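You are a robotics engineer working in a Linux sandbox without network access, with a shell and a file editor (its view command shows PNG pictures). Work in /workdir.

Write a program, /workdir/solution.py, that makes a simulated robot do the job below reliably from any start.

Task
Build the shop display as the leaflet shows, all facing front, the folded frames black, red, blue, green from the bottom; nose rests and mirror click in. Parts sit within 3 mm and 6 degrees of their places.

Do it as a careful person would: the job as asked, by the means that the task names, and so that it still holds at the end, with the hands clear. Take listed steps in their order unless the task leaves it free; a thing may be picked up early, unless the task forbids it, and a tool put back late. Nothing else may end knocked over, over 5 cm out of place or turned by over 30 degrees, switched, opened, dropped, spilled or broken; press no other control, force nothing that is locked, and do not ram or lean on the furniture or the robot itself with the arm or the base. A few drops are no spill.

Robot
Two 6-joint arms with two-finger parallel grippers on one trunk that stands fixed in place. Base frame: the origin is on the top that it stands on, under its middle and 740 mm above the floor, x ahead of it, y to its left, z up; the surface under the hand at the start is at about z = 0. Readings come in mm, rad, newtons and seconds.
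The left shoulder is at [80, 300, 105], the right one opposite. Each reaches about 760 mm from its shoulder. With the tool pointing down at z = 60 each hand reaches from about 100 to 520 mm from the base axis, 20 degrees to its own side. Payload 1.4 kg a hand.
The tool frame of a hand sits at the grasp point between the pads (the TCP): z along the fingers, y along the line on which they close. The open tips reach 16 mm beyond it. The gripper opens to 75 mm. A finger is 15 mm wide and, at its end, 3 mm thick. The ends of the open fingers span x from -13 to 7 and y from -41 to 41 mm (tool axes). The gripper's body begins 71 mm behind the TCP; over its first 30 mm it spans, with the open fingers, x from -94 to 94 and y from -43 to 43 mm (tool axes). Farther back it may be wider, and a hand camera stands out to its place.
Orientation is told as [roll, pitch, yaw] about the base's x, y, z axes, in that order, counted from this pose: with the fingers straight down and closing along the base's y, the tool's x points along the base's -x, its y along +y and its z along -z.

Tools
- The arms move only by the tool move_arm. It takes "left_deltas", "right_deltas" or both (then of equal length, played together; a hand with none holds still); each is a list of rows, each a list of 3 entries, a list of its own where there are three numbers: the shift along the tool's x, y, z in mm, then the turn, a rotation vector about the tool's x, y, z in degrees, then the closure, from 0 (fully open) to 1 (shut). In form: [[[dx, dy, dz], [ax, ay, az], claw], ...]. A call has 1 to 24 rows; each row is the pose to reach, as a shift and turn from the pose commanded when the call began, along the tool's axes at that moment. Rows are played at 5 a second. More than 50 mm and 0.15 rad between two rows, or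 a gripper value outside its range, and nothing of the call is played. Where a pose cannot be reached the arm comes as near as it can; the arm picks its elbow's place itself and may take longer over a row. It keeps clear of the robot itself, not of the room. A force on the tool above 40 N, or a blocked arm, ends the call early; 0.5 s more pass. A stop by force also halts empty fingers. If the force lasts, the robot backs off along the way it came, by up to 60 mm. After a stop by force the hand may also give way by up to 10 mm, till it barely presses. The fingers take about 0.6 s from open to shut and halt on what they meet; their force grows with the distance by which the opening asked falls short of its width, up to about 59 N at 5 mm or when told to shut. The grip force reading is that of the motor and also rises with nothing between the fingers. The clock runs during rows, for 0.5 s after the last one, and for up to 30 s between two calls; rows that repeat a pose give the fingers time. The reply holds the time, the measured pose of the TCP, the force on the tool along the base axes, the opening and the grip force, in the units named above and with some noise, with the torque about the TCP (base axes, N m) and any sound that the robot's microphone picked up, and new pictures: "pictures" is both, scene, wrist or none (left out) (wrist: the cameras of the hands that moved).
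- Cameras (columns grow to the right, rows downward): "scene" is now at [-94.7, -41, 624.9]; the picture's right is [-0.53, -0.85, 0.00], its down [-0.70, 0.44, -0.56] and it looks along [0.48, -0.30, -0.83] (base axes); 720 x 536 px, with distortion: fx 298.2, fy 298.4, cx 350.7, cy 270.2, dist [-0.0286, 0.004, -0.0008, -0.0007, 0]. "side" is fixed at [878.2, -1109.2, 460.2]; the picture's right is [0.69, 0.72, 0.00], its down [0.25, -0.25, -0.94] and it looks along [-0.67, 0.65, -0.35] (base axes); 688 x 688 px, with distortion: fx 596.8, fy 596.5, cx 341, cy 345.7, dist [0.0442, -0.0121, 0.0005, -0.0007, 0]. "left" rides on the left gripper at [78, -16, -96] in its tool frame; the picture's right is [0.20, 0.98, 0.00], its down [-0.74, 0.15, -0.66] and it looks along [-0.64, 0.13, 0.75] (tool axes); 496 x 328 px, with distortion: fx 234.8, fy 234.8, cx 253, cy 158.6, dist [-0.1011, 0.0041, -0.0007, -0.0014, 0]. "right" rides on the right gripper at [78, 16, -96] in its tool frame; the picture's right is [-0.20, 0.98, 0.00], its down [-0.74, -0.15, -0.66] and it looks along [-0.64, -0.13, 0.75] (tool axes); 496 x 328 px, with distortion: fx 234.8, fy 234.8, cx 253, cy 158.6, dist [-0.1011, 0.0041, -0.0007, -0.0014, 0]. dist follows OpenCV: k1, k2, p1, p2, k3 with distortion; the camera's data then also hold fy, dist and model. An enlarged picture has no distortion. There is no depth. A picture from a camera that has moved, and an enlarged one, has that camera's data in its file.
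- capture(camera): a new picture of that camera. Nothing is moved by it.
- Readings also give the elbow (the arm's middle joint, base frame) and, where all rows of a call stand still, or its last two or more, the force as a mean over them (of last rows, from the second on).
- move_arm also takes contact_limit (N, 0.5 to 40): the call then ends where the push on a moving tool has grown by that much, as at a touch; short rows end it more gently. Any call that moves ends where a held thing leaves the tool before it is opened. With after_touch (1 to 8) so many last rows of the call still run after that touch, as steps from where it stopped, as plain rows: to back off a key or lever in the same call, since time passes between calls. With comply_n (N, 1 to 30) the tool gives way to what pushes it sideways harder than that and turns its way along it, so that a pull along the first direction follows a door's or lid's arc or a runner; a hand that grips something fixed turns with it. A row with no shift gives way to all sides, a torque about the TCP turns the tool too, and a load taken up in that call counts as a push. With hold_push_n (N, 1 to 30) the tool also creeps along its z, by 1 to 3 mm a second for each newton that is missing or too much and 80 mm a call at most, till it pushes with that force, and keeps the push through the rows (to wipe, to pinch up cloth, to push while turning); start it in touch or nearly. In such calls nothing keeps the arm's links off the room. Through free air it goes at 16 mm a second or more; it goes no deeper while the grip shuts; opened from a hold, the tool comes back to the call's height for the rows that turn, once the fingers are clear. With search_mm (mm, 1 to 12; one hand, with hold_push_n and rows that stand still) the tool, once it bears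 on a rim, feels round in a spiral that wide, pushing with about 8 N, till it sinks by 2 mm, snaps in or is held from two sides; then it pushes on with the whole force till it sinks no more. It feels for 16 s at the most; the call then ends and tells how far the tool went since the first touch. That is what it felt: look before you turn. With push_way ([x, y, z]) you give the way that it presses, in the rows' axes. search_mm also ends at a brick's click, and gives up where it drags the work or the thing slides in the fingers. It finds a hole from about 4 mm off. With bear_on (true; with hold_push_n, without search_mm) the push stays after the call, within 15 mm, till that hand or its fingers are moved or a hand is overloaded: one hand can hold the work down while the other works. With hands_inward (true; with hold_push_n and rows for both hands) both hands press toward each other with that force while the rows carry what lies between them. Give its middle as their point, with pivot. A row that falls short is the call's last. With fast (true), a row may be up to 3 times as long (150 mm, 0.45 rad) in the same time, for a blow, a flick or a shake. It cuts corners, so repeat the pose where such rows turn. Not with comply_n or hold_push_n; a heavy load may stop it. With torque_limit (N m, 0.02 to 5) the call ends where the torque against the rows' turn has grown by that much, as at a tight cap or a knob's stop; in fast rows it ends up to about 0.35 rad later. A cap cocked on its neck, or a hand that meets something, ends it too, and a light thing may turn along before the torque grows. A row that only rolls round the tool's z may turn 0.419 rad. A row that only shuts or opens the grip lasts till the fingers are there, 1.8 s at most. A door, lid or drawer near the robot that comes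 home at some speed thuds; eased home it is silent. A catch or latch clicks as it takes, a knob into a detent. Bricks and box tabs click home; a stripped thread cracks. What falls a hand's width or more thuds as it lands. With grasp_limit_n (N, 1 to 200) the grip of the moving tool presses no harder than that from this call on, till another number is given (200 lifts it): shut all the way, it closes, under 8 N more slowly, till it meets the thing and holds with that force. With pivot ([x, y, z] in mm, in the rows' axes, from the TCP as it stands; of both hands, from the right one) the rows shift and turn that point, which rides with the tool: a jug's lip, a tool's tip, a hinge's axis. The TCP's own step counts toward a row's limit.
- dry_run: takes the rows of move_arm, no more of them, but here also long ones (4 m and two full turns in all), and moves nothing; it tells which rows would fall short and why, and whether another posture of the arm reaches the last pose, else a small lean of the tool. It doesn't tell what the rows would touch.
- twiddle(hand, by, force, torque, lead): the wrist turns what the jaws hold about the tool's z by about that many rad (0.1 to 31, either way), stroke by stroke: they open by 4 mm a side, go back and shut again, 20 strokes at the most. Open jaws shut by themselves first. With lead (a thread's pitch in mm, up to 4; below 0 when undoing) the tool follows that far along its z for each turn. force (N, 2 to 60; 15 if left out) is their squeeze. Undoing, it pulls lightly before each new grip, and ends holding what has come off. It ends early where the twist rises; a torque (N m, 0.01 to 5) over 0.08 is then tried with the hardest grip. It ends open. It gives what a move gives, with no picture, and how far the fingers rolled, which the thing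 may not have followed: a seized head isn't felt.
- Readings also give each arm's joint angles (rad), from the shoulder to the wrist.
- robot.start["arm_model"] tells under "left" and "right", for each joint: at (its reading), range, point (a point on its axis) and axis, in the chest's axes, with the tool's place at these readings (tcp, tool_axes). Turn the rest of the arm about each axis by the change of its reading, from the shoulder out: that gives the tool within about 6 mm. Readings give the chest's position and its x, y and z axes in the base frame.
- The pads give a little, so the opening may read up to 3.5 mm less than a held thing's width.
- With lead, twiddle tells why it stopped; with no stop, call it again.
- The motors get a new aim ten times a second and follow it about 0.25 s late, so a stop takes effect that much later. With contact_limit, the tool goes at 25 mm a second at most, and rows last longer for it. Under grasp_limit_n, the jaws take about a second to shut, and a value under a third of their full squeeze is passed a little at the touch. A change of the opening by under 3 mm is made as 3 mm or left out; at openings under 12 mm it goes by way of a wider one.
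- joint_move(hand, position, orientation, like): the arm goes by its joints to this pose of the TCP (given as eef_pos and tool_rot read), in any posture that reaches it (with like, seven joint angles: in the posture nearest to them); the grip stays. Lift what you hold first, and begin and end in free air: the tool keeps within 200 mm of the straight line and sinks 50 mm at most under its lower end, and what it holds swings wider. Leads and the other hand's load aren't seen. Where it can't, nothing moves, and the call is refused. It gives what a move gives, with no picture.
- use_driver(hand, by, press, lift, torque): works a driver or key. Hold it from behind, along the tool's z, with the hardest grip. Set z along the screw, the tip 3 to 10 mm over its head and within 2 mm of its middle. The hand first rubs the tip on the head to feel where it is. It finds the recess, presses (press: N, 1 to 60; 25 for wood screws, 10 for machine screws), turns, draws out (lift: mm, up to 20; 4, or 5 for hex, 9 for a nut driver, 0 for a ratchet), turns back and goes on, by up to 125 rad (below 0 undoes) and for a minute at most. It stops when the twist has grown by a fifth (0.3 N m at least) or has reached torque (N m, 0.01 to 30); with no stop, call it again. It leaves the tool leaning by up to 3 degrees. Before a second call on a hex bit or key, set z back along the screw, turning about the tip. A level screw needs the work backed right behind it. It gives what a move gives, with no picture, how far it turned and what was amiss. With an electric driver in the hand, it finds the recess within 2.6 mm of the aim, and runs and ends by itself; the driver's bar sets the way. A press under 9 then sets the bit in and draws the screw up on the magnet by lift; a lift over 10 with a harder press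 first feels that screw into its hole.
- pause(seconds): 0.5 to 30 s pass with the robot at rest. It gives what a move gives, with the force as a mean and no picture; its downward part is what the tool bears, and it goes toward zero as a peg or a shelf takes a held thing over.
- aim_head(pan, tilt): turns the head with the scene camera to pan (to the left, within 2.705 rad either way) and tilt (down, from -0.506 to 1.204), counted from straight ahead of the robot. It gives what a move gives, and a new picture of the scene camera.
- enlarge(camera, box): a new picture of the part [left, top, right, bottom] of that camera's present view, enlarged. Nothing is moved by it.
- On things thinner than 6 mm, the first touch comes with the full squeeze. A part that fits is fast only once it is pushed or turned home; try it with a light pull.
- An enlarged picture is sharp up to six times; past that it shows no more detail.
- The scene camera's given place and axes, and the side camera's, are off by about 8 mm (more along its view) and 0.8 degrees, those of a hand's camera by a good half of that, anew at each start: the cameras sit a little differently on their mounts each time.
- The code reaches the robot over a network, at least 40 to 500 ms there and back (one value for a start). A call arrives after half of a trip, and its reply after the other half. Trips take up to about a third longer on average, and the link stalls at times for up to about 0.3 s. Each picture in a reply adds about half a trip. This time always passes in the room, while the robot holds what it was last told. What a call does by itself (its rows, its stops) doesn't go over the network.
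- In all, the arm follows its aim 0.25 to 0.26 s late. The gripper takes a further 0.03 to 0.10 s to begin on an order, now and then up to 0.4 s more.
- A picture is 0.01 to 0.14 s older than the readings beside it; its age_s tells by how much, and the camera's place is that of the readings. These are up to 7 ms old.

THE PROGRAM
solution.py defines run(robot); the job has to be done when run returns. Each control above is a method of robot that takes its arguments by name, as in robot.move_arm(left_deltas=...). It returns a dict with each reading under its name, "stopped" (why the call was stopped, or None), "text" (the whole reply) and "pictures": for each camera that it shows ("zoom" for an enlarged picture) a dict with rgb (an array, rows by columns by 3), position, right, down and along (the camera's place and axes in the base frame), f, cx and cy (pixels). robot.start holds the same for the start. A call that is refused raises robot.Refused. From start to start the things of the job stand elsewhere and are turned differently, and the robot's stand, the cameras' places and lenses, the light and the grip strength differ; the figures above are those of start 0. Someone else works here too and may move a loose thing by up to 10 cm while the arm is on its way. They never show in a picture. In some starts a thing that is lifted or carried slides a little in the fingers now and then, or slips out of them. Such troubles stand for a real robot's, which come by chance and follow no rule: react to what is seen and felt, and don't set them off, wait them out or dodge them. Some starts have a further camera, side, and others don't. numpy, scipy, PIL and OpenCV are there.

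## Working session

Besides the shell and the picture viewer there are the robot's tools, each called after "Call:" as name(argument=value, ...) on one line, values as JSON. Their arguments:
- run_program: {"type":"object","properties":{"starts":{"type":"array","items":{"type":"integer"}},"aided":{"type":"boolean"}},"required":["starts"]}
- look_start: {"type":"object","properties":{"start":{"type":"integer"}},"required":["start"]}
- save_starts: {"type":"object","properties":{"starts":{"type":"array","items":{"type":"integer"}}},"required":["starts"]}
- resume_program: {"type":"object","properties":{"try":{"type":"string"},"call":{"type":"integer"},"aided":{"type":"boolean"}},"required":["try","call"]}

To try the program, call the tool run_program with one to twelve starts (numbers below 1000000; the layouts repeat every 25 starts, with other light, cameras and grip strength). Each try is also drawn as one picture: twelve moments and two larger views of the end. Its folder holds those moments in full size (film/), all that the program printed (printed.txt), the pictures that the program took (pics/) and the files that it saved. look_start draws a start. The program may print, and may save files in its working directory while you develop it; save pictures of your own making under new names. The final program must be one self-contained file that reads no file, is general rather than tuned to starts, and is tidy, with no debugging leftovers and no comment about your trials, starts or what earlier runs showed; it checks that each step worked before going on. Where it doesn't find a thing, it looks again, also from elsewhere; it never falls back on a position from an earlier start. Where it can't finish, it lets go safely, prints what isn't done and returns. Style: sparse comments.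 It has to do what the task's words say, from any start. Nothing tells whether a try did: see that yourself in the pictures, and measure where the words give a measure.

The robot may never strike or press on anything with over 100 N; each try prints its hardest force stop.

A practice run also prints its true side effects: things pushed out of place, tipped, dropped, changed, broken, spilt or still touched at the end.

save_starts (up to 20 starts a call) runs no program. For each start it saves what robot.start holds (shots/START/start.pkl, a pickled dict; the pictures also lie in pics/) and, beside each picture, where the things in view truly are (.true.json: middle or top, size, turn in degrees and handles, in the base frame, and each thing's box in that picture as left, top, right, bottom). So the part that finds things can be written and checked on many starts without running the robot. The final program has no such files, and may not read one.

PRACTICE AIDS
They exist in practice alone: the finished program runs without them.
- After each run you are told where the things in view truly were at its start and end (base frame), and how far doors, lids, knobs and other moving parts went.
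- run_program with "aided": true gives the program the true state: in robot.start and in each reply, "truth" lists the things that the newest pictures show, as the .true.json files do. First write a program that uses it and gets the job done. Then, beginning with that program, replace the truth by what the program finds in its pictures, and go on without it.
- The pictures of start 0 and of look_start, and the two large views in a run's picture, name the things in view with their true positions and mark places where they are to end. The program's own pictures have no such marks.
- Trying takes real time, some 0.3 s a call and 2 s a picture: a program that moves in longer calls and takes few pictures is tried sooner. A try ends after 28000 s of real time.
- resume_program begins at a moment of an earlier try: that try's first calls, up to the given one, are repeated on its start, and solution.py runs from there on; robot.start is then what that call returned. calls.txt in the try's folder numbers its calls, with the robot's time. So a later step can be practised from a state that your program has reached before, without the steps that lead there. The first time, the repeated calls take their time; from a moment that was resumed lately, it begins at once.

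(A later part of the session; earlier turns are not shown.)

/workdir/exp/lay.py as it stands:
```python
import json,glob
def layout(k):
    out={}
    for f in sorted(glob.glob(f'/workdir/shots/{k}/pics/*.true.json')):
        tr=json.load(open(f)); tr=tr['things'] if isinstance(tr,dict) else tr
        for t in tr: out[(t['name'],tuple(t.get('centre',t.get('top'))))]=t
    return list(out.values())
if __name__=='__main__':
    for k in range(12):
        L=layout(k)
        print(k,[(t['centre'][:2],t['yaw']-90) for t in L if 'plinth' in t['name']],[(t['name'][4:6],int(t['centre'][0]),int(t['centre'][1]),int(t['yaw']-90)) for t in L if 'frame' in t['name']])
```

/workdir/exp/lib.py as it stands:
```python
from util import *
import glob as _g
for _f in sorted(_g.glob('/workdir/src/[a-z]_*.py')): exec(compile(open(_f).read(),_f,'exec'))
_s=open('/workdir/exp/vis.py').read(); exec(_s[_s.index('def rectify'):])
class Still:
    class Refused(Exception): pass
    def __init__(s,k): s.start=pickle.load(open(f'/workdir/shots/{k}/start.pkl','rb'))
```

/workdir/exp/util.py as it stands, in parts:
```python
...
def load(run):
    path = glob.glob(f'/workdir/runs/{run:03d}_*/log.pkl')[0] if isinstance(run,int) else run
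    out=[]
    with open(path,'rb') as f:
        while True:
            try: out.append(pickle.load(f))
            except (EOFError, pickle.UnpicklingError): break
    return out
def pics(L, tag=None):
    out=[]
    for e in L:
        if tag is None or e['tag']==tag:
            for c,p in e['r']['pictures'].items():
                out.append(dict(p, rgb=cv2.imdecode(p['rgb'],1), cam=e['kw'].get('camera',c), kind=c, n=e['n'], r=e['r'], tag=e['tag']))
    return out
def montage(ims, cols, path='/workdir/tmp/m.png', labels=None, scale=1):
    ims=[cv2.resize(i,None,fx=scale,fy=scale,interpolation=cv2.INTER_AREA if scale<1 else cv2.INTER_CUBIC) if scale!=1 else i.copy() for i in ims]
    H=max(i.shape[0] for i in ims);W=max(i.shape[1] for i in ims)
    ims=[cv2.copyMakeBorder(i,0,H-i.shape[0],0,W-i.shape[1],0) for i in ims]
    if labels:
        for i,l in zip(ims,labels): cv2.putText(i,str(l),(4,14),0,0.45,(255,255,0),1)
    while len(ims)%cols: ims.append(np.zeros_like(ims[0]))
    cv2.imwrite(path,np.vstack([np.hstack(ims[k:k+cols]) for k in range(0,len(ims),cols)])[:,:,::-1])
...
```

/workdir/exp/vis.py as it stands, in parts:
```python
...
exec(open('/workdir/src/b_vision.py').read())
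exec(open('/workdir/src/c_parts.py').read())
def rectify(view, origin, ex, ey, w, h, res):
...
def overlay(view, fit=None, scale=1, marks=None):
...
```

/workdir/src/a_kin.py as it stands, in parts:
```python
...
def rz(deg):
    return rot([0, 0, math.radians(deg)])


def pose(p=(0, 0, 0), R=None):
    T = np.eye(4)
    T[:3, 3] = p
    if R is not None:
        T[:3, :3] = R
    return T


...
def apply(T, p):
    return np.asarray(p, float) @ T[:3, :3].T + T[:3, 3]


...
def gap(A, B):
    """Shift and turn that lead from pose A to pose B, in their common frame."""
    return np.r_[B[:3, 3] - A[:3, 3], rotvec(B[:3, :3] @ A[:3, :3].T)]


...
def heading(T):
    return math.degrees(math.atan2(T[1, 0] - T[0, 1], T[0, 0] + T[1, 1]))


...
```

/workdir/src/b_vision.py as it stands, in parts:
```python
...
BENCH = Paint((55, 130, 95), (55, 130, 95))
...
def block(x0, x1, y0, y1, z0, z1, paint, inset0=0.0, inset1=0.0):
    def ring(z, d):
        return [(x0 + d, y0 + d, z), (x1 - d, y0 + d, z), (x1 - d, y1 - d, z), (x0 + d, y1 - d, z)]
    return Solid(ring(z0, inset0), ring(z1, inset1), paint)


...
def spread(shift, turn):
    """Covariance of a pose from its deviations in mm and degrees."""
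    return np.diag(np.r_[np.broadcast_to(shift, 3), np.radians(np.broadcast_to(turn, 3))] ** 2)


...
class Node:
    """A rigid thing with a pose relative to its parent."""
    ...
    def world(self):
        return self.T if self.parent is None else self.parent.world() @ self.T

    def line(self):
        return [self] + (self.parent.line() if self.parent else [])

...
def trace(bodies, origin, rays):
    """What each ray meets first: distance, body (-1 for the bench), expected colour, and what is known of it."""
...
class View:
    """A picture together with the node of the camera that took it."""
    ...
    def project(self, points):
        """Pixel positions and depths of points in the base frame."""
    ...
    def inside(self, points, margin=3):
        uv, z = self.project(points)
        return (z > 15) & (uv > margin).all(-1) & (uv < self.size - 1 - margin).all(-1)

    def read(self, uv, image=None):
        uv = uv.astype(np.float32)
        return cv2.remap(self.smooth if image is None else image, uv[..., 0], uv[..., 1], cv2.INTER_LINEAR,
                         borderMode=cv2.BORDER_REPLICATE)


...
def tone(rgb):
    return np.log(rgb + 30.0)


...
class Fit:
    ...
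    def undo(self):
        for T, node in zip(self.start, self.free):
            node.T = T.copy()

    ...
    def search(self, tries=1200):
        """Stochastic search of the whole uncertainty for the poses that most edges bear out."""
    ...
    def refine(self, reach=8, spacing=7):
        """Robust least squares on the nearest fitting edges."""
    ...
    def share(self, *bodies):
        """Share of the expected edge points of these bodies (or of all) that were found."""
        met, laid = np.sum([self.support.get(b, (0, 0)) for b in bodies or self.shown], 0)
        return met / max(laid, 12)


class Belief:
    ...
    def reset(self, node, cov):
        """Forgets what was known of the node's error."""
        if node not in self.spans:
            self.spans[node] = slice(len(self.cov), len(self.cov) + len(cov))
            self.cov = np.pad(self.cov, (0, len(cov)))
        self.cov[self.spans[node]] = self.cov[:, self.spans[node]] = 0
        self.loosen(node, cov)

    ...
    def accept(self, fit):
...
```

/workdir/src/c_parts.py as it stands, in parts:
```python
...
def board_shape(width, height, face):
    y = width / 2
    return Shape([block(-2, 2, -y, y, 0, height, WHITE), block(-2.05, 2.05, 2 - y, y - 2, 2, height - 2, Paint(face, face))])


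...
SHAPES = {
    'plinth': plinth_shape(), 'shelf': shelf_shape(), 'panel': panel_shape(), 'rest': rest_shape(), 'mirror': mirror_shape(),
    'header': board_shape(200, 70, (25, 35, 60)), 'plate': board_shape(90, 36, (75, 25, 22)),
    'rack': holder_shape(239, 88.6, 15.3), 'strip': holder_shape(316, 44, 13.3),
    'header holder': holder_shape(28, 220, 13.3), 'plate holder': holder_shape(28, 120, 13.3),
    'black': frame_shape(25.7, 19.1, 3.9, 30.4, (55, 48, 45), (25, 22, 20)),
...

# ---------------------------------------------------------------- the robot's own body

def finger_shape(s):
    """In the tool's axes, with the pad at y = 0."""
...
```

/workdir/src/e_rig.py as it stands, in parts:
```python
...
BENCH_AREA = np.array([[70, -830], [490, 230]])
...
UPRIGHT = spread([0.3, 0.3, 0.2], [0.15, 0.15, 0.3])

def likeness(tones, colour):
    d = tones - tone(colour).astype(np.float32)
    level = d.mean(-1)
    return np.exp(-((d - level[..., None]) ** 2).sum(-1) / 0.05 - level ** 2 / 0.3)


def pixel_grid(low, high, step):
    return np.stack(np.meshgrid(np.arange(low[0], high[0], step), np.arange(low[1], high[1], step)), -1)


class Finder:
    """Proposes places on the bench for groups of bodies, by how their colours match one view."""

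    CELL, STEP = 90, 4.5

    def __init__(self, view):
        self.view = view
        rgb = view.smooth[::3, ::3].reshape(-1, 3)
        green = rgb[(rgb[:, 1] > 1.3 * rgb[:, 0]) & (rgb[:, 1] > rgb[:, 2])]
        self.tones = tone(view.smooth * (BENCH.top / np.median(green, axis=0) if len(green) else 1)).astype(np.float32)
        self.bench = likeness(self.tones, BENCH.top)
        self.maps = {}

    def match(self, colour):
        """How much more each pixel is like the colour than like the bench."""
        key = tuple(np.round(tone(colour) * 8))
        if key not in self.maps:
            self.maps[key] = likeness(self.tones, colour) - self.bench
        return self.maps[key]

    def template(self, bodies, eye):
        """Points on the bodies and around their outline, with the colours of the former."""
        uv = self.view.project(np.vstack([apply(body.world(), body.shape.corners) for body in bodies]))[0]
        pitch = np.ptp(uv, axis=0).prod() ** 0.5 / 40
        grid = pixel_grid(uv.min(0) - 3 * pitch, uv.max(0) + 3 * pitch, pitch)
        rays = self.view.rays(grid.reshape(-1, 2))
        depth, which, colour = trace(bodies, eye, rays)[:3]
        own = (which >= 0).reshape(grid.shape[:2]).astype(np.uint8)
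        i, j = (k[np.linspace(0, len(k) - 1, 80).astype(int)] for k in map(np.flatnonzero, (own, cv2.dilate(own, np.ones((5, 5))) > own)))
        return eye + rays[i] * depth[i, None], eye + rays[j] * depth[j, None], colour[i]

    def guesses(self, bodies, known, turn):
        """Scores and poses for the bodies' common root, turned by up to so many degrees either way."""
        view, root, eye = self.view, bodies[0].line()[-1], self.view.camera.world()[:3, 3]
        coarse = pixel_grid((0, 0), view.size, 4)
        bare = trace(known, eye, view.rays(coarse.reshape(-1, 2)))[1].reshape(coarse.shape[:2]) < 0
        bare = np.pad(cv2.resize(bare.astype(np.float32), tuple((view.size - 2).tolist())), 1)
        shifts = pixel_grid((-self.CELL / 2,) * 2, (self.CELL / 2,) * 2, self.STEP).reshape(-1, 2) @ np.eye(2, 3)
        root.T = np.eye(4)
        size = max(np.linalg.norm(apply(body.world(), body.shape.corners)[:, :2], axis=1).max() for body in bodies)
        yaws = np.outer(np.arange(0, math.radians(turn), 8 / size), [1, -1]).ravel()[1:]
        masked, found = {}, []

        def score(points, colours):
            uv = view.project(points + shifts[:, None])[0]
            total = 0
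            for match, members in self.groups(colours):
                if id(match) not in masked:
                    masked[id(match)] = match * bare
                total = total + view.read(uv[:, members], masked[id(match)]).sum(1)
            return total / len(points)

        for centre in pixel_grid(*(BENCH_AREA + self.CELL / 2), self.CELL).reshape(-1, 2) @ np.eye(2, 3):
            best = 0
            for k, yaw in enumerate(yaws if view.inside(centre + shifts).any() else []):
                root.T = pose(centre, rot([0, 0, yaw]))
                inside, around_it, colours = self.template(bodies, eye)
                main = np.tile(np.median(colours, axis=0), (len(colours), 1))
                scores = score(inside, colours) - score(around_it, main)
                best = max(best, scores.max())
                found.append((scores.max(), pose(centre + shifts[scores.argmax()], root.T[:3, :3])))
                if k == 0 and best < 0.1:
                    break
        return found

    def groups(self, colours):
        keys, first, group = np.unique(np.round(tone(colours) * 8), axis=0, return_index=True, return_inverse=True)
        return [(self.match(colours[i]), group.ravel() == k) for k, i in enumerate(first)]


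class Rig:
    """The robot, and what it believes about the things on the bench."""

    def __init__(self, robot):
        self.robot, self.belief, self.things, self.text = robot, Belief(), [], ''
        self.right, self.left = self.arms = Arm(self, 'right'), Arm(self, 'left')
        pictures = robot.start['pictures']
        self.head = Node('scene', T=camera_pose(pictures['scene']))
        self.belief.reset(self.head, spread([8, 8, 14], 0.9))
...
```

View /workdir/tmp/m.png

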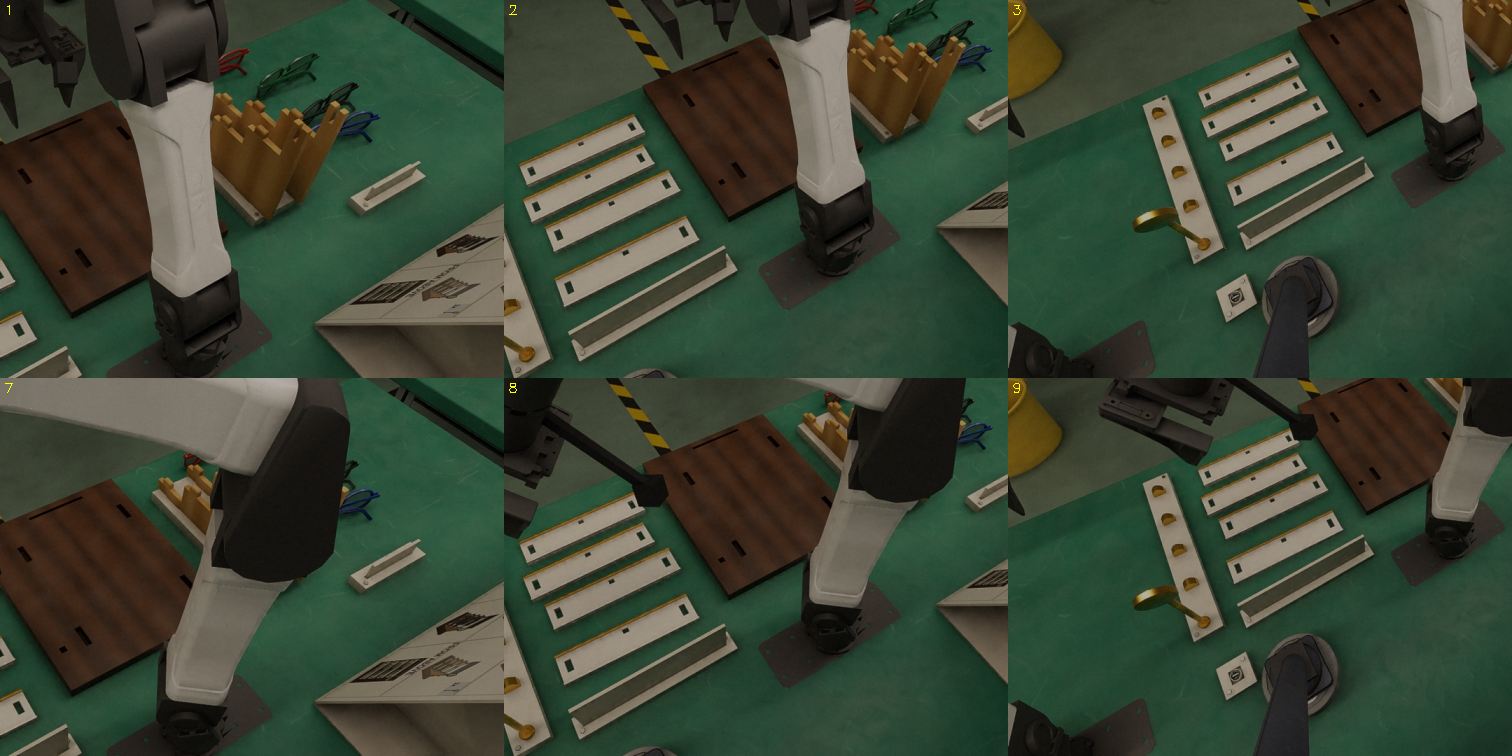

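```bash
cd /workdir; python - <<'EOF'
s=open('src/c_parts.py').read()
s=s.replace("block(-2.05, 2.05, 2 - y","block(1, 2.05, 2 - y")
s=s.replace('''

# ---------------------------------------------------------------- the robot's own body''','''
KITS = {
    'plinth': [('plinth', 0, 0, 20)],
    'rack': [('rack', 0, 0, 0), ('panel', -2, 28, 16), ('panel', -2, -28, 16)],
    'strip': [('strip', 0, 0, 0), ('mirror', -140, 0, 13.3)] + [('rest', x, 0, 13.3) for x in (-75, -10, 55, 120)],
    'header': [('header holder', 0, 0, 0), ('header', 0, 0, 3)],
    'plate': [('plate holder', 0, 0, 0), ('plate', 0, 0, 3)],
}


# ---------------------------------------------------------------- the robot's own body''')
open('src/c_parts.py','w').write(s)

s=open('src/e_rig.py').read()
old=s[s.index('class Finder:'):s.index('class Rig:')]
new='''class Finder:
    """Proposes places on the bench for groups of bodies, by how their colours match some views."""

    CELL = 90
    SHIFTS = pixel_grid((-45, -45), (45, 45), 4.5).reshape(-1, 2)

    def __init__(self, views, known):
        self.views, self.maps, self.tones, self.bare = views, {}, {}, {}
        rgb = np.vstack([view.smooth[::3, ::3].reshape(-1, 3) for view in views])
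        green = rgb[(rgb[:, 1] > 1.3 * rgb[:, 0]) & (rgb[:, 1] > rgb[:, 2])]
        gain = BENCH.top / np.median(green, axis=0) if len(green) else 1
        for view in views:
            self.tones[view] = tone(view.smooth * gain).astype(np.float32)
            grid = pixel_grid((0, 0), view.size, 4)
            bare = trace(known, view.camera.world()[:3, 3], view.rays(grid.reshape(-1, 2)))[1].reshape(grid.shape[:2]) < 0
            self.bare[view] = np.pad(cv2.resize(bare.astype(np.float32), tuple((view.size - 2).tolist())), 1)

    def likeness(self, view, colour):
        key = view, *np.round(tone(colour) * 5)
        if key not in self.maps:
            d = self.tones[view] - tone(colour).astype(np.float32)
            level = d.mean(-1)
            self.maps[key] = np.exp(-((d - level[..., None]) ** 2).sum(-1) / 0.04 - level ** 2 / 0.3) * self.bare[view]
        return self.maps[key]

    def scores(self, view, points, colours):
        """For every shift of the points, how much more they fall on their colours than on the bench."""
        uv = view.project(points + np.eye(3, k=-1)[:, None])[0].astype(np.float32)
        uv = uv[0] + np.tensordot(self.SHIFTS.astype(np.float32), uv[1:] - uv[0], 1)
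        total, keys = -view.read(uv, self.likeness(view, BENCH.top)).sum(1), np.round(tone(colours) * 5) @ [1, 100, 10000]
        for key, i in zip(*np.unique(keys, return_index=True)):
            total += view.read(uv[:, keys == key], self.likeness(view, colours[i])).sum(1)
        return total / len(points)

    def best(self, bodies, centre, yaw):
        """Best score and pose of the bodies' common root within one cell, at one turn."""
        root = bodies[0].line()[-1]
        root.T = pose(centre, rz(yaw))
        corners = np.vstack([apply(body.world(), body.shape.corners) for body in bodies])
        view = max(self.views, key=lambda v: v.inside(corners, 25).mean() + v.inside(corners).mean())
        uv, z = view.project(corners)
        if z.min() < 30 or not view.inside(corners).any():
            return 0, root.T, view
        pitch, eye = np.ptp(uv, axis=0).prod() ** 0.5 / 36, view.camera.world()[:3, 3]
        grid = pixel_grid(uv.min(0) - 3 * pitch, uv.max(0) + 3 * pitch, pitch)
        rays = view.rays(grid.reshape(-1, 2))
        depth, which, colour = trace(bodies, eye, rays)[:3]
        own = (which >= 0).reshape(grid.shape[:2]).astype(np.uint8)
        on, off = (k[np.linspace(0, len(k) - 1, 80).astype(int)] for k in map(np.flatnonzero, (own, cv2.dilate(own, np.ones((5, 5))) > own)))
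        points = eye + rays * depth[:, None]
        scores = self.scores(view, points[on], colour[on]) - self.scores(view, points[off], np.tile(np.median(colour[on], 0), (80, 1)))
        return scores.max(), pose(centre + np.r_[self.SHIFTS[scores.argmax()], 0], rz(yaw)), view

    def guesses(self, bodies, turn):
        """Distinct (score, pose, view), best first, with the root turned by up to so many degrees either way."""
        size = max(body.shape.radius for body in bodies)
        cells = pixel_grid(*(BENCH_AREA + self.CELL / 2), self.CELL).reshape(-1, 2) @ np.eye(2, 3)
        rough, fine = (np.outer(np.arange(0, turn, step), [1, -1]).ravel()[1:] for step in (22, min(400 / size, 6)))
        cells = sorted(cells, key=lambda c: -max(self.best(bodies, c, yaw)[0] for yaw in rough))[:8]
        guesses = []
        for guess in sorted((self.best(bodies, c, yaw) for c in cells for yaw in fine), key=lambda g: -g[0]):
            if all(np.linalg.norm(gap(guess[1], g[1]) * [1, 1, 1, 0, 0, 40]) > 22 for g in guesses):
                guesses.append(guess)
        return guesses


'''
s=s.replace(old,new)
s=s.replace(s[s.index('def likeness(tones'):s.index('def pixel_grid')],'')
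s+='''
    def match(self, views, shown, wide=False):
        """Fit of the shown bodies to the views; it moves them till it is accepted or undone."""
        bodies = self.bodies()
        fit = self.belief.fit(views, bodies + [body for body in shown if body not in bodies], shown)
        if wide:
            fit.search()
        fit.refine(8)
        fit.refine(4)
        return fit

    def find(self, kind, finder, turn=35):
        """Looks for one kit or loose thing; adds it to the things and returns its bodies, if any."""
        root = Node(kind)
        bodies = [Node(name, SHAPES[name], pose(place), root) for name, *place in KITS.get(kind, [(kind, 0, 0, 0)])]
        trials = []
        for score, T, view in finder.guesses(bodies, turn)[:4]:
            root.T = T
            self.belief.reset(root, spread([5, 5, 0.2], [0.15, 0.15, 4]))
            fit = self.match([view], bodies, wide=True)
            trials.append((fit.share() + score / 2, fit.share(), T, view))
            fit.undo()
        _, share, root.T, view = max(trials, key=lambda trial: trial[0])
        self.trials = trials
        if share < 0.45:
            return []
        self.belief.accept(self.match([view], bodies, wide=True))
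        self.things += bodies
        return bodies
'''
open('src/e_rig.py','w').write(s)
EOF
cd exp; cat >> lib.py <<'EOF'
class Rep:
    def __init__(s,L): s.start=dict(L[0]['r'],pictures={p['kind']:p for p in pics(L[:1])})
def at(rig,L,n):
    r=[e['r'] for e in L if e['n']<=n and 'right_eef_pos' in e['r']][-1]
    for a in rig.arms: a.read(r)
EOF
cat > d1.py <<'EOF'
from lib import *
import time,sys
from lay import layout
for k in map(int,sys.argv[1:]):
    L=load(f'/workdir/runs/007_start{k}/log.pkl'); rig=Rig(Rep(L))
    print(k,[(t['name'][-12:-4],*map(int,t['centre'][:2]),int(t['yaw']-90)) for t in layout(k) if any(w in t['name'] for w in('frame','shelf','plinth'))])
    V=[View(p,rig.head) for p in pics(L,'A')]
    for n in ['strip','plinth','rack','shelf','shelf','shelf','shelf','header','plate']+(['red','blue','green','black'] if 0 else []):
        t=time.time(); B=rig.find(n,Finder(V,rig.bodies()))
        print('  ',n,'%.1fs'%(time.time()-t),B and B[0].world()[:3,3],' '.join('%.2f/%.2f(%d,%d,%d)'%(2*(s-sh),sh,*T[:2,3],heading(T)) for s,sh,T,_ in rig.trials))
    f=rig.match(V,rig.things); rig.belief.accept(f)
    print(' '.join('%s %.2f %s;'%(b.name,f.share(b),b.world()[:2,3].round(0)) for b in rig.things))
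    montage([overlay(v,f) for v in V],2)
EOF
python d1.py 1 0
```

```text
1 [('splay pl', 313, -344, 0), ('isplay s', 420, -84, -9), ('square f', 236, -670, -1), ('isplay s', 325, -82, -2), ('w oval f', 430, -654, 0), ('isplay s', 262, -60, 0), (' round f', 193, -688, 1), ('isplay s', 188, -67, 3), ('square f', 331, -733, -31)]
   strip 3.0s [264.42 105.22   0.  ] 1.22/0.75(263,106,0) 0.70/0.27(155,101,5) 0.59/0.42(340,106,0) 0.55/0.27(376,106,-2)
   plinth 2.5s [ 304.24 -332.61   19.98] 0.65/0.83(304,-330,0) 0.51/0.22(155,-317,-10) 0.51/0.06(326,-290,16) 0.48/0.35(245,-321,0)
   rack 2.5s [ 280.19 -523.35    0.01] 0.61/0.96(281,-533,0) 0.61/0.23(268,-506,20) 0.60/0.14(241,-564,-33) 0.59/0.12(263,-564,-31)
   shelf 1.4s [407.66 -74.43   0.  ] 1.30/0.78(178,-60,4) 1.27/0.80(313,-74,0) 1.26/0.98(407,-74,-8) 0.98/0.46(110,-42,0)
   shelf 1.5s [312.91 -73.43  -0.  ] 1.30/0.78(178,-60,4) 1.27/0.80(313,-74,0) 0.99/0.80(250,-51,4) 0.99/0.46(110,-42,0)
   shelf 1.6s [176.23 -60.82   0.  ] 1.30/0.78(178,-60,4) 1.11/0.80(250,-51,0) 0.98/0.46(110,-42,0) 0.90/0.50(173,-20,4)
   shelf 1.6s [249.87 -52.52   0.01] 1.18/0.80(250,-51,0) 0.97/0.46(110,-42,0) 0.82/0.40(245,-20,4) 0.77/0.38(106,-20,0)
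   header 1.7s [102.69 -59.92   0.01] 1.19/0.75(101,-60,0) 0.95/0.56(101,-20,0) 0.83/0.24(164,-65,3) 0.83/0.49(106,-114,3)
   plate 1.3s [ 113.62 -681.36    0.  ] 1.24/0.80(115,-681,0) 0.82/0.41(115,-650,0) 0.59/0.28(110,-744,-6) 0.49/1.00(115,-110,0)
strip 0.72 [265. 103.]; mirror 0.73 [125. 100.]; rest 1.00 [190. 101.]; rest 1.00 [255. 102.]; rest 1.00 [320. 103.]; rest 1.00 [385. 105.]; plinth 0.86 [ 305. -336.]; rack 1.00 [ 281. -523.]; panel 0.97 [ 279. -495.]; panel 0.96 [ 279. -551.]; shelf 0.98 [408. -74.]; shelf 0.82 [313. -73.]; shelf 0.77 [176. -61.]; shelf 0.74 [250. -53.]; header holder 0.55 [103. -60.]; header 0.98 [103. -60.]; plate holder 0.75 [ 114. -681.]; plate 1.00 [ 114. -681.];
0 [('splay pl', 316, -324, 0), ('isplay s', 400, -73, 0), ('square f', 275, -717, 5), ('isplay s', 336, -60, 0), ('w oval f', 434, -629, 2), ('isplay s', 274, -72, -1), (' round f', 227, -694, -11), ('isplay s', 193, -58, -2), ('square f', 362, -717, 4)]
   strip 2.7s [297.84  96.44   0.  ] 1.21/0.75(299,97,-2) 0.78/0.46(200,97,2) 0.78/0.45(236,101,0) 0.69/0.43(353,97,0)
   plinth 2.4s [ 323.78 -323.17   20.  ] 0.82/0.82(322,-321,-4) 0.70/0.78(331,-303,10) 0.65/0.09(340,-294,-16) 0.58/0.08(353,-294,31)
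   rack 2.8s [ 286.55 -528.15    0.01] 0.73/0.95(286,-528,-2) 0.70/0.18(286,-564,-20) 0.68/0.16(263,-564,-31) 0.65/0.14(277,-515,23)
   shelf 1.5s [412.25 -74.     0.  ] 1.30/0.79(205,-56,-4) 1.21/0.81(286,-69,-4) 1.18/0.96(412,-74,0) 1.05/0.46(137,-42,0)
   shelf 1.5s [205.48 -54.19   0.  ] 1.33/0.79(205,-56,-4) 1.20/0.81(286,-69,-4) 1.05/0.46(137,-42,0) 1.00/0.53(209,-20,-4)
   shelf 1.5s [286.76 -70.09   0.  ] 1.19/0.80(286,-69,-4) 1.04/0.46(137,-42,0) 0.99/0.80(349,-60,0) 0.87/0.41(137,-20,0)
   shelf 1.5s [348.59 -59.57   0.  ] 1.03/0.46(137,-42,0) 0.99/0.80(349,-60,0) 0.91/0.41(137,-20,0) 0.84/0.40(137,-92,4)
   header 1.7s [127.61 -59.36   0.  ] 1.31/0.76(128,-60,0) 0.88/0.57(128,-20,0) 0.82/0.49(128,-114,0) 0.82/0.23(191,-56,-3)
   plate 1.3s [ 114.12 -680.75    0.  ] 1.34/0.79(115,-681,0) 0.89/0.42(115,-650,0) 0.57/0.26(115,-744,6) 0.47/1.00(142,-6,0)
strip 0.78 [296.  97.]; mirror 0.81 [156. 100.]; rest 1.00 [221.  98.]; rest 1.00 [286.  97.]; rest 1.00 [351.  95.]; rest 1.00 [416.  94.]; plinth 0.83 [ 323. -324.]; rack 0.95 [ 288. -529.]; panel 0.99 [ 286. -501.]; panel 0.93 [ 285. -557.]; shelf 0.89 [412. -74.]; shelf 0.78 [205. -55.]; shelf 0.78 [287. -71.]; shelf 0.81 [349. -60.]; header holder 0.56 [128. -60.]; header 0.98 [128. -60.]; plate holder 0.74 [ 114. -681.]; plate 1.00 [ 114. -681.];
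```

View /workdir/tmp/m.png

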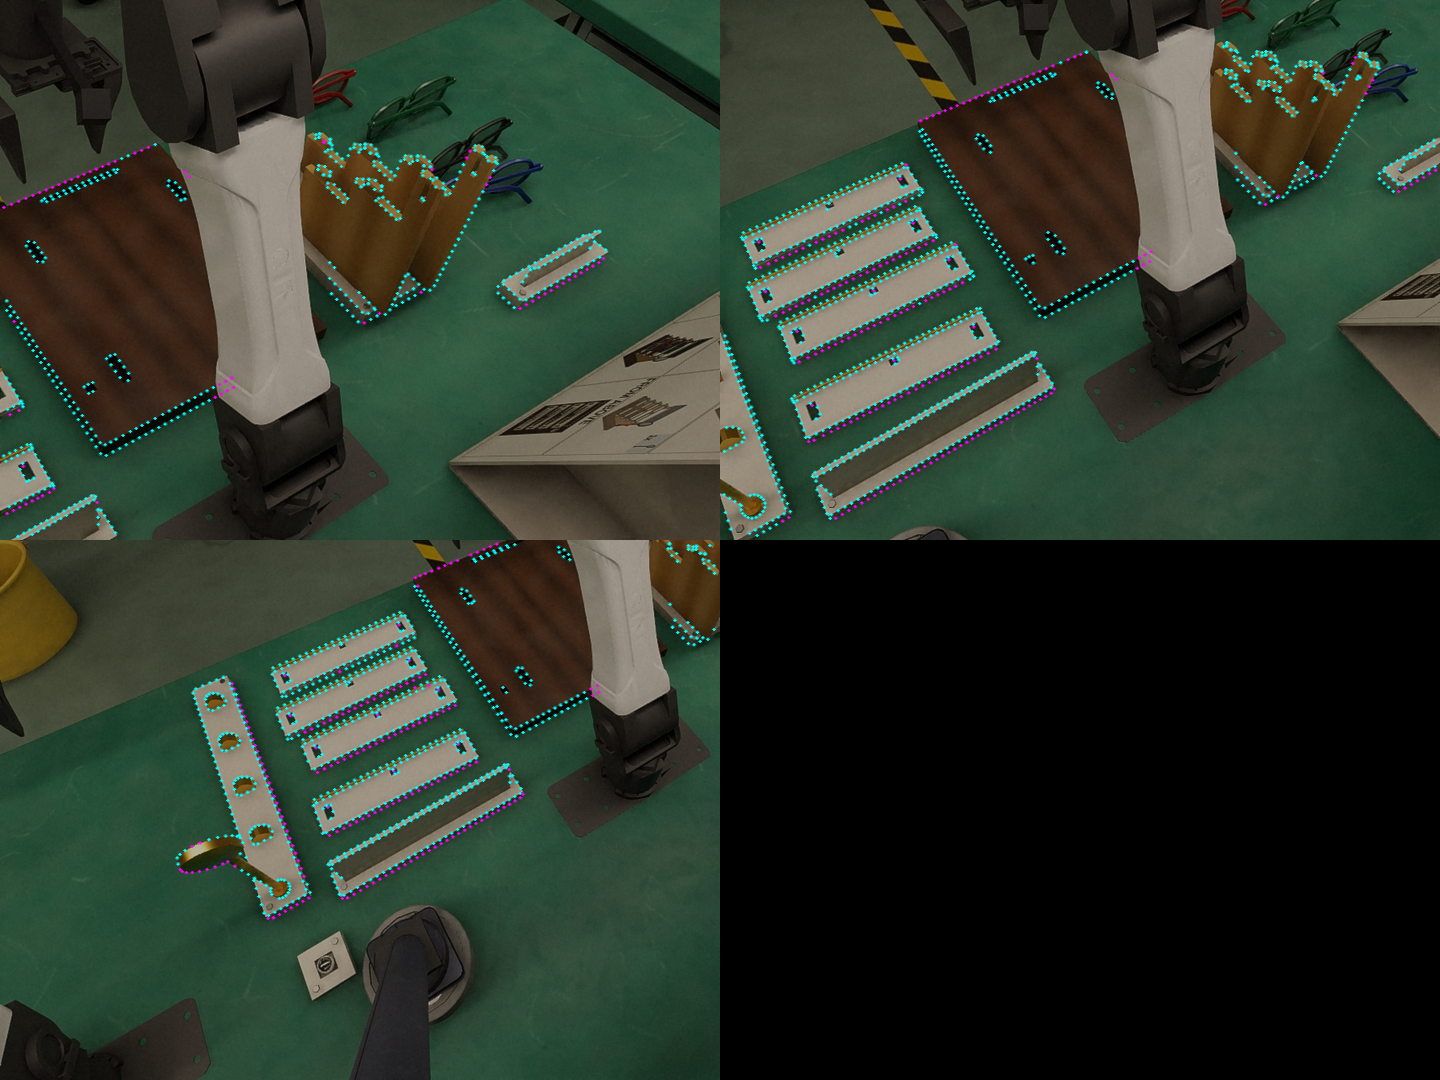

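```bash
cd /workdir/exp; cat > d2.py <<'EOF'
from lib import *
import time,sys
L=load(6); rig=Rig(Rep(L)); R=rig.right
P=[p for p in pics(L,'frames') if p['kind']=='right']
def add(kind,T,cov):
    root=Node(kind,None,T); rig.belief.reset(root,cov)
    B=[Node(name,SHAPES[name],pose(pl),root) for name,*pl in KITS.get(kind,[(kind,0,0,0)])]; rig.things+=B; return B
add('rack',pose([285,-530,0]),UPRIGHT); add('plate',pose([115,-685,0]),UPRIGHT)
F=[add(n,pose([x,y,0],rz(a))@pose([4.3,0,0]),spread([1,1,.3],[1,1,1]))[0] for n,x,y,a in (('black',275,-717,5),('red',434,-629,2),('blue',227,-694,-11),('green',362,-717,4))]
ims=[]
for p in P:
    at(rig,L,p['n']); v=View(p,R.camera)
    f=rig.match([v],rig.things,True); rig.belief.accept(f)
    print(p['n'],' '.join('%s %d/%d'%(b.name,*f.support[b]) for b in f.support))
    ims.append(overlay(v,f,1.5))
    if len(sys.argv)>1:
        for b in F:
            t=time.time(); fi=Finder([v],[x for x in rig.bodies() if x not in F]); n=Node(b.name,b.shape,None,Node('r'))
            print('    ',b.name,' '.join('%.2f(%d,%d,%d)'%(s,*T[:2,3],heading(T)) for s,T,_ in fi.guesses([n],35)[:3]),'%.1fs'%(time.time()-t))
for b in F: print(b.name,gap(np.eye(4),b.world())*[1,1,1,57,57,57])
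print(R.hand.errors[6:12]*1e3)
montage(ims[:6],2)
EOF
python d2.py
```

```text
66 black 12/25 red 85/90 green 48/75
69 plate holder 0/2 black 95/142 red 46/52 blue 59/64 green 74/101
71 plate holder 28/54 plate 30/33 black 95/135 red 22/22 blue 66/96 green 48/98
74 plate holder 36/61 plate 38/44 black 67/94 red 5/5 blue 41/61 green 44/86
77 rack 59/60 panel 29/36 plate holder 14/25 plate 7/7 black 115/153 blue 66/85 green 17/17
80 rack 62/62 panel 5/5 panel 90/114 plate holder 7/12 plate 3/3 black 76/89 blue 38/38 green 82/138
82 rack 160/179 panel 26/43 black 77/98 red 80/87 green 59/77
black [ 279.24 -716.68   -0.06   -0.22   -0.22    5.37]
red [ 438.65 -628.56    0.03   -0.14    0.07    1.68]
blue [ 231.4  -694.61    0.11   -0.02   -0.35  -10.92]
green [ 366.13 -716.28    0.03    0.07   -0.57    4.14]
[ -1.16  15.44   5.07 -15.91 -26.35 -33.67]
```

View /workdir/tmp/m.png

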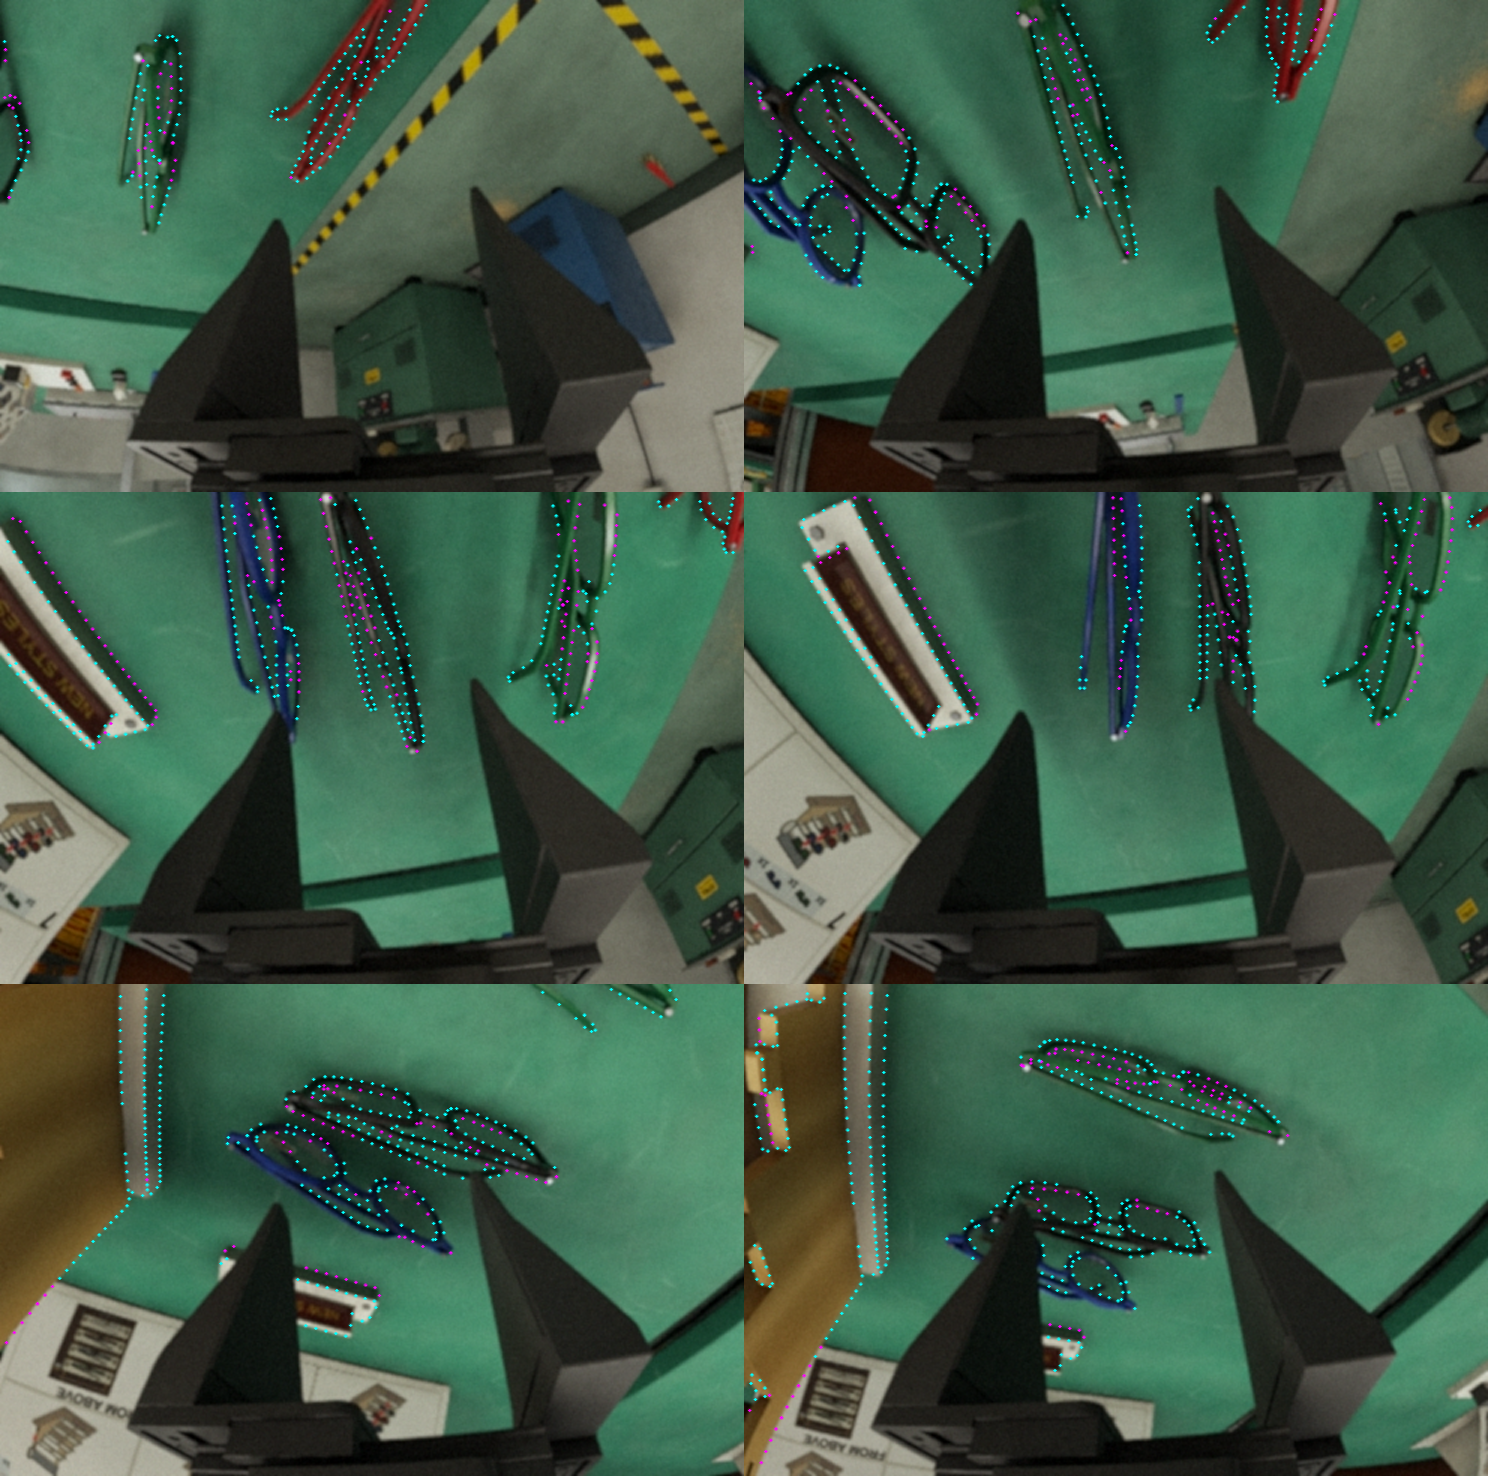

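```bash
cd /workdir/exp; python d2.py 1 | sed -n '6,15p;21,35p'; sed -i 's/if 0 else/if 1 else/' d1.py; python d1.py 0 1 3 | grep -E '^[0-9]|red|blue|green|black' | grep -v strip
```

```text
69 plate holder 0/2 black 95/142 red 46/52 blue 59/64 green 74/101
     black 0.54(281,-713,5) 0.42(425,-821,10) 0.41(241,-830,-32) 0.8s
     red 0.47(425,-816,5) 0.39(281,-713,5) 0.35(245,-830,-33) 0.7s
     blue 0.52(425,-812,5) 0.39(245,-830,-32) 0.38(281,-713,5) 0.8s
     green 0.38(425,-821,10) 0.36(245,-825,-32) 0.35(281,-713,5) 0.7s
71 plate holder 28/54 plate 30/33 black 95/135 red 22/22 blue 66/96 green 48/98
     black 0.53(331,-812,10) 0.44(277,-753,-5) 0.40(281,-731,0) 0.7s
     red 0.47(335,-816,11) 0.38(164,-641,-33) 0.38(358,-807,33) 0.7s
     blue 0.49(331,-812,10) 0.42(160,-690,5) 0.35(191,-650,-27) 0.7s
     green 0.40(430,-740,5) 0.36(331,-816,10) 0.30(367,-717,10) 0.7s
77 rack 59/60 panel 29/36 plate holder 14/25 plate 7/7 black 115/153 blue 66/85 green 17/17
     black 0.36(164,-708,-27) 0.35(335,-659,16) 0.33(164,-690,5) 0.7s
     red 0.37(335,-659,22) 0.35(250,-807,-16) 0.33(164,-708,-5) 0.7s
     blue 0.34(250,-812,-16) 0.34(335,-659,21) 0.33(232,-695,-10) 0.7s
     green 0.28(164,-704,-5) 0.25(335,-659,16) 0.23(340,-740,-32) 0.7s
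80 rack 62/62 panel 5/5 panel 90/114 plate holder 7/12 plate 3/3 black 76/89 blue 38/38 green 82/138
     black 0.36(403,-663,21) 0.31(421,-686,27) 0.30(295,-821,-32) 0.7s
     red 0.35(412,-672,22) 0.30(232,-695,-11) 0.28(295,-830,-22) 0.7s
     blue 0.37(425,-722,21) 0.35(407,-663,16) 0.33(421,-686,27) 0.8s
     green 0.28(371,-785,-5) 0.27(367,-713,5) 0.27(367,-744,0) 0.8s
82 rack 160/179 panel 26/43 black 77/98 red 80/87 green 59/77
     black 0.33(331,-645,27) 0.33(277,-708,5) 0.30(245,-825,32) 0.7s
     red 0.33(425,-627,0) 0.31(362,-717,5) 0.30(281,-744,5) 0.7s
     blue 0.33(245,-825,32) 0.32(421,-830,27) 0.32(331,-645,32) 0.7s
     green 0.41(367,-717,5) 0.37(331,-641,32) 0.30(335,-717,10) 0.6s
0 [('splay pl', 316, -324, 0), ('isplay s', 400, -73, 0), ('square f', 275, -717, 5), ('isplay s', 336, -60, 0), ('w oval f', 434, -629, 2), ('isplay s', 274, -72, -1), (' round f', 227, -694, -11), ('isplay s', 193, -58, -2), ('square f', 362, -717, 4)]
   red 1.7s [] 0.33/0.20(119,-663,-5) 0.32/0.36(281,-722,5) 0.30/0.07(362,-713,5) 0.30/0.00(349,-650,22)
   blue 1.8s [ 231.66 -694.6    -0.  ] 0.35/0.53(277,-717,5) 0.33/0.23(362,-717,5) 0.32/0.67(232,-695,-16) 0.31/0.16(110,-668,10)
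   green 1.8s [ 278.2  -717.41    0.  ] 0.49/0.70(362,-717,5) 0.36/0.85(277,-717,5) 0.32/0.35(349,-650,21) 0.26/0.14(371,-780,16)
   black 1.9s [ 277.93 -717.32    0.  ] 0.39/0.10(97,214,-5) 0.39/0.74(277,-717,5) 0.36/0.49(362,-717,5) 0.32/0.17(119,-663,0)
1 [('splay pl', 313, -344, 0), ('isplay s', 420, -84, -9), ('square f', 236, -670, -1), ('isplay s', 325, -82, -2), ('w oval f', 430, -654, 0), ('isplay s', 262, -60, 0), (' round f', 193, -688, 1), ('isplay s', 188, -67, 3), ('square f', 331, -733, -31)]
   red 1.8s [] 0.37/0.02(196,-681,5) 0.35/0.17(119,-668,0) 0.30/0.07(173,-578,16) 0.27/0.04(119,-735,22)
   blue 2.0s [ 196.13 -682.8     0.  ] 0.57/0.72(196,-681,0) 0.32/0.18(200,-744,5) 0.31/0.11(110,-663,-10) 0.29/0.09(119,-726,21)
   green 1.9s [ 333.4  -727.74    0.01] 0.35/0.94(331,-726,-27) 0.30/0.39(191,-681,5) 0.26/0.19(110,-668,10) 0.25/0.29(344,-668,5)
   black 1.9s [] 0.40/0.31(196,-681,0) 0.33/0.18(110,-672,10) 0.28/0.17(110,-650,10) 0.27/0.12(250,-15,0)
3 [('splay pl', 308, -345, -3), ('isplay s', 413, -79, 2), ('square f', 183, -691, -15), ('isplay s', 328, -63, 1), ('w oval f', 421, -715, 23), ('isplay s', 255, -45, 4), (' round f', 237, -717, 1), ('isplay s', 171, -66, -3), ('square f', 330, -725, 16)]
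   red 1.9s [ 411.9  -712.77   -0.  ] 0.51/0.87(412,-713,22) 0.40/0.37(173,-690,-16) 0.34/0.17(106,-663,0) 0.28/0.00(223,-722,11)
   blue 2.1s [ 227.83 -716.29   -0.  ] 0.46/0.83(227,-717,0) 0.40/0.27(407,-708,21) 0.40/0.44(169,-690,-10) 0.33/0.14(106,-663,0)
   green 2.0s [ 172.33 -690.87    0.  ] 0.53/0.69(317,-717,16) 0.34/0.85(169,-690,-10) 0.29/0.34(326,-744,16) 0.29/0.22(106,-668,0)
   black 2.2s [ 171.78 -690.4     0.  ] 0.46/0.59(407,-708,21) 0.45/0.87(169,-690,-16) 0.38/0.20(106,-668,0) 0.37/0.64(223,-717,5)
```

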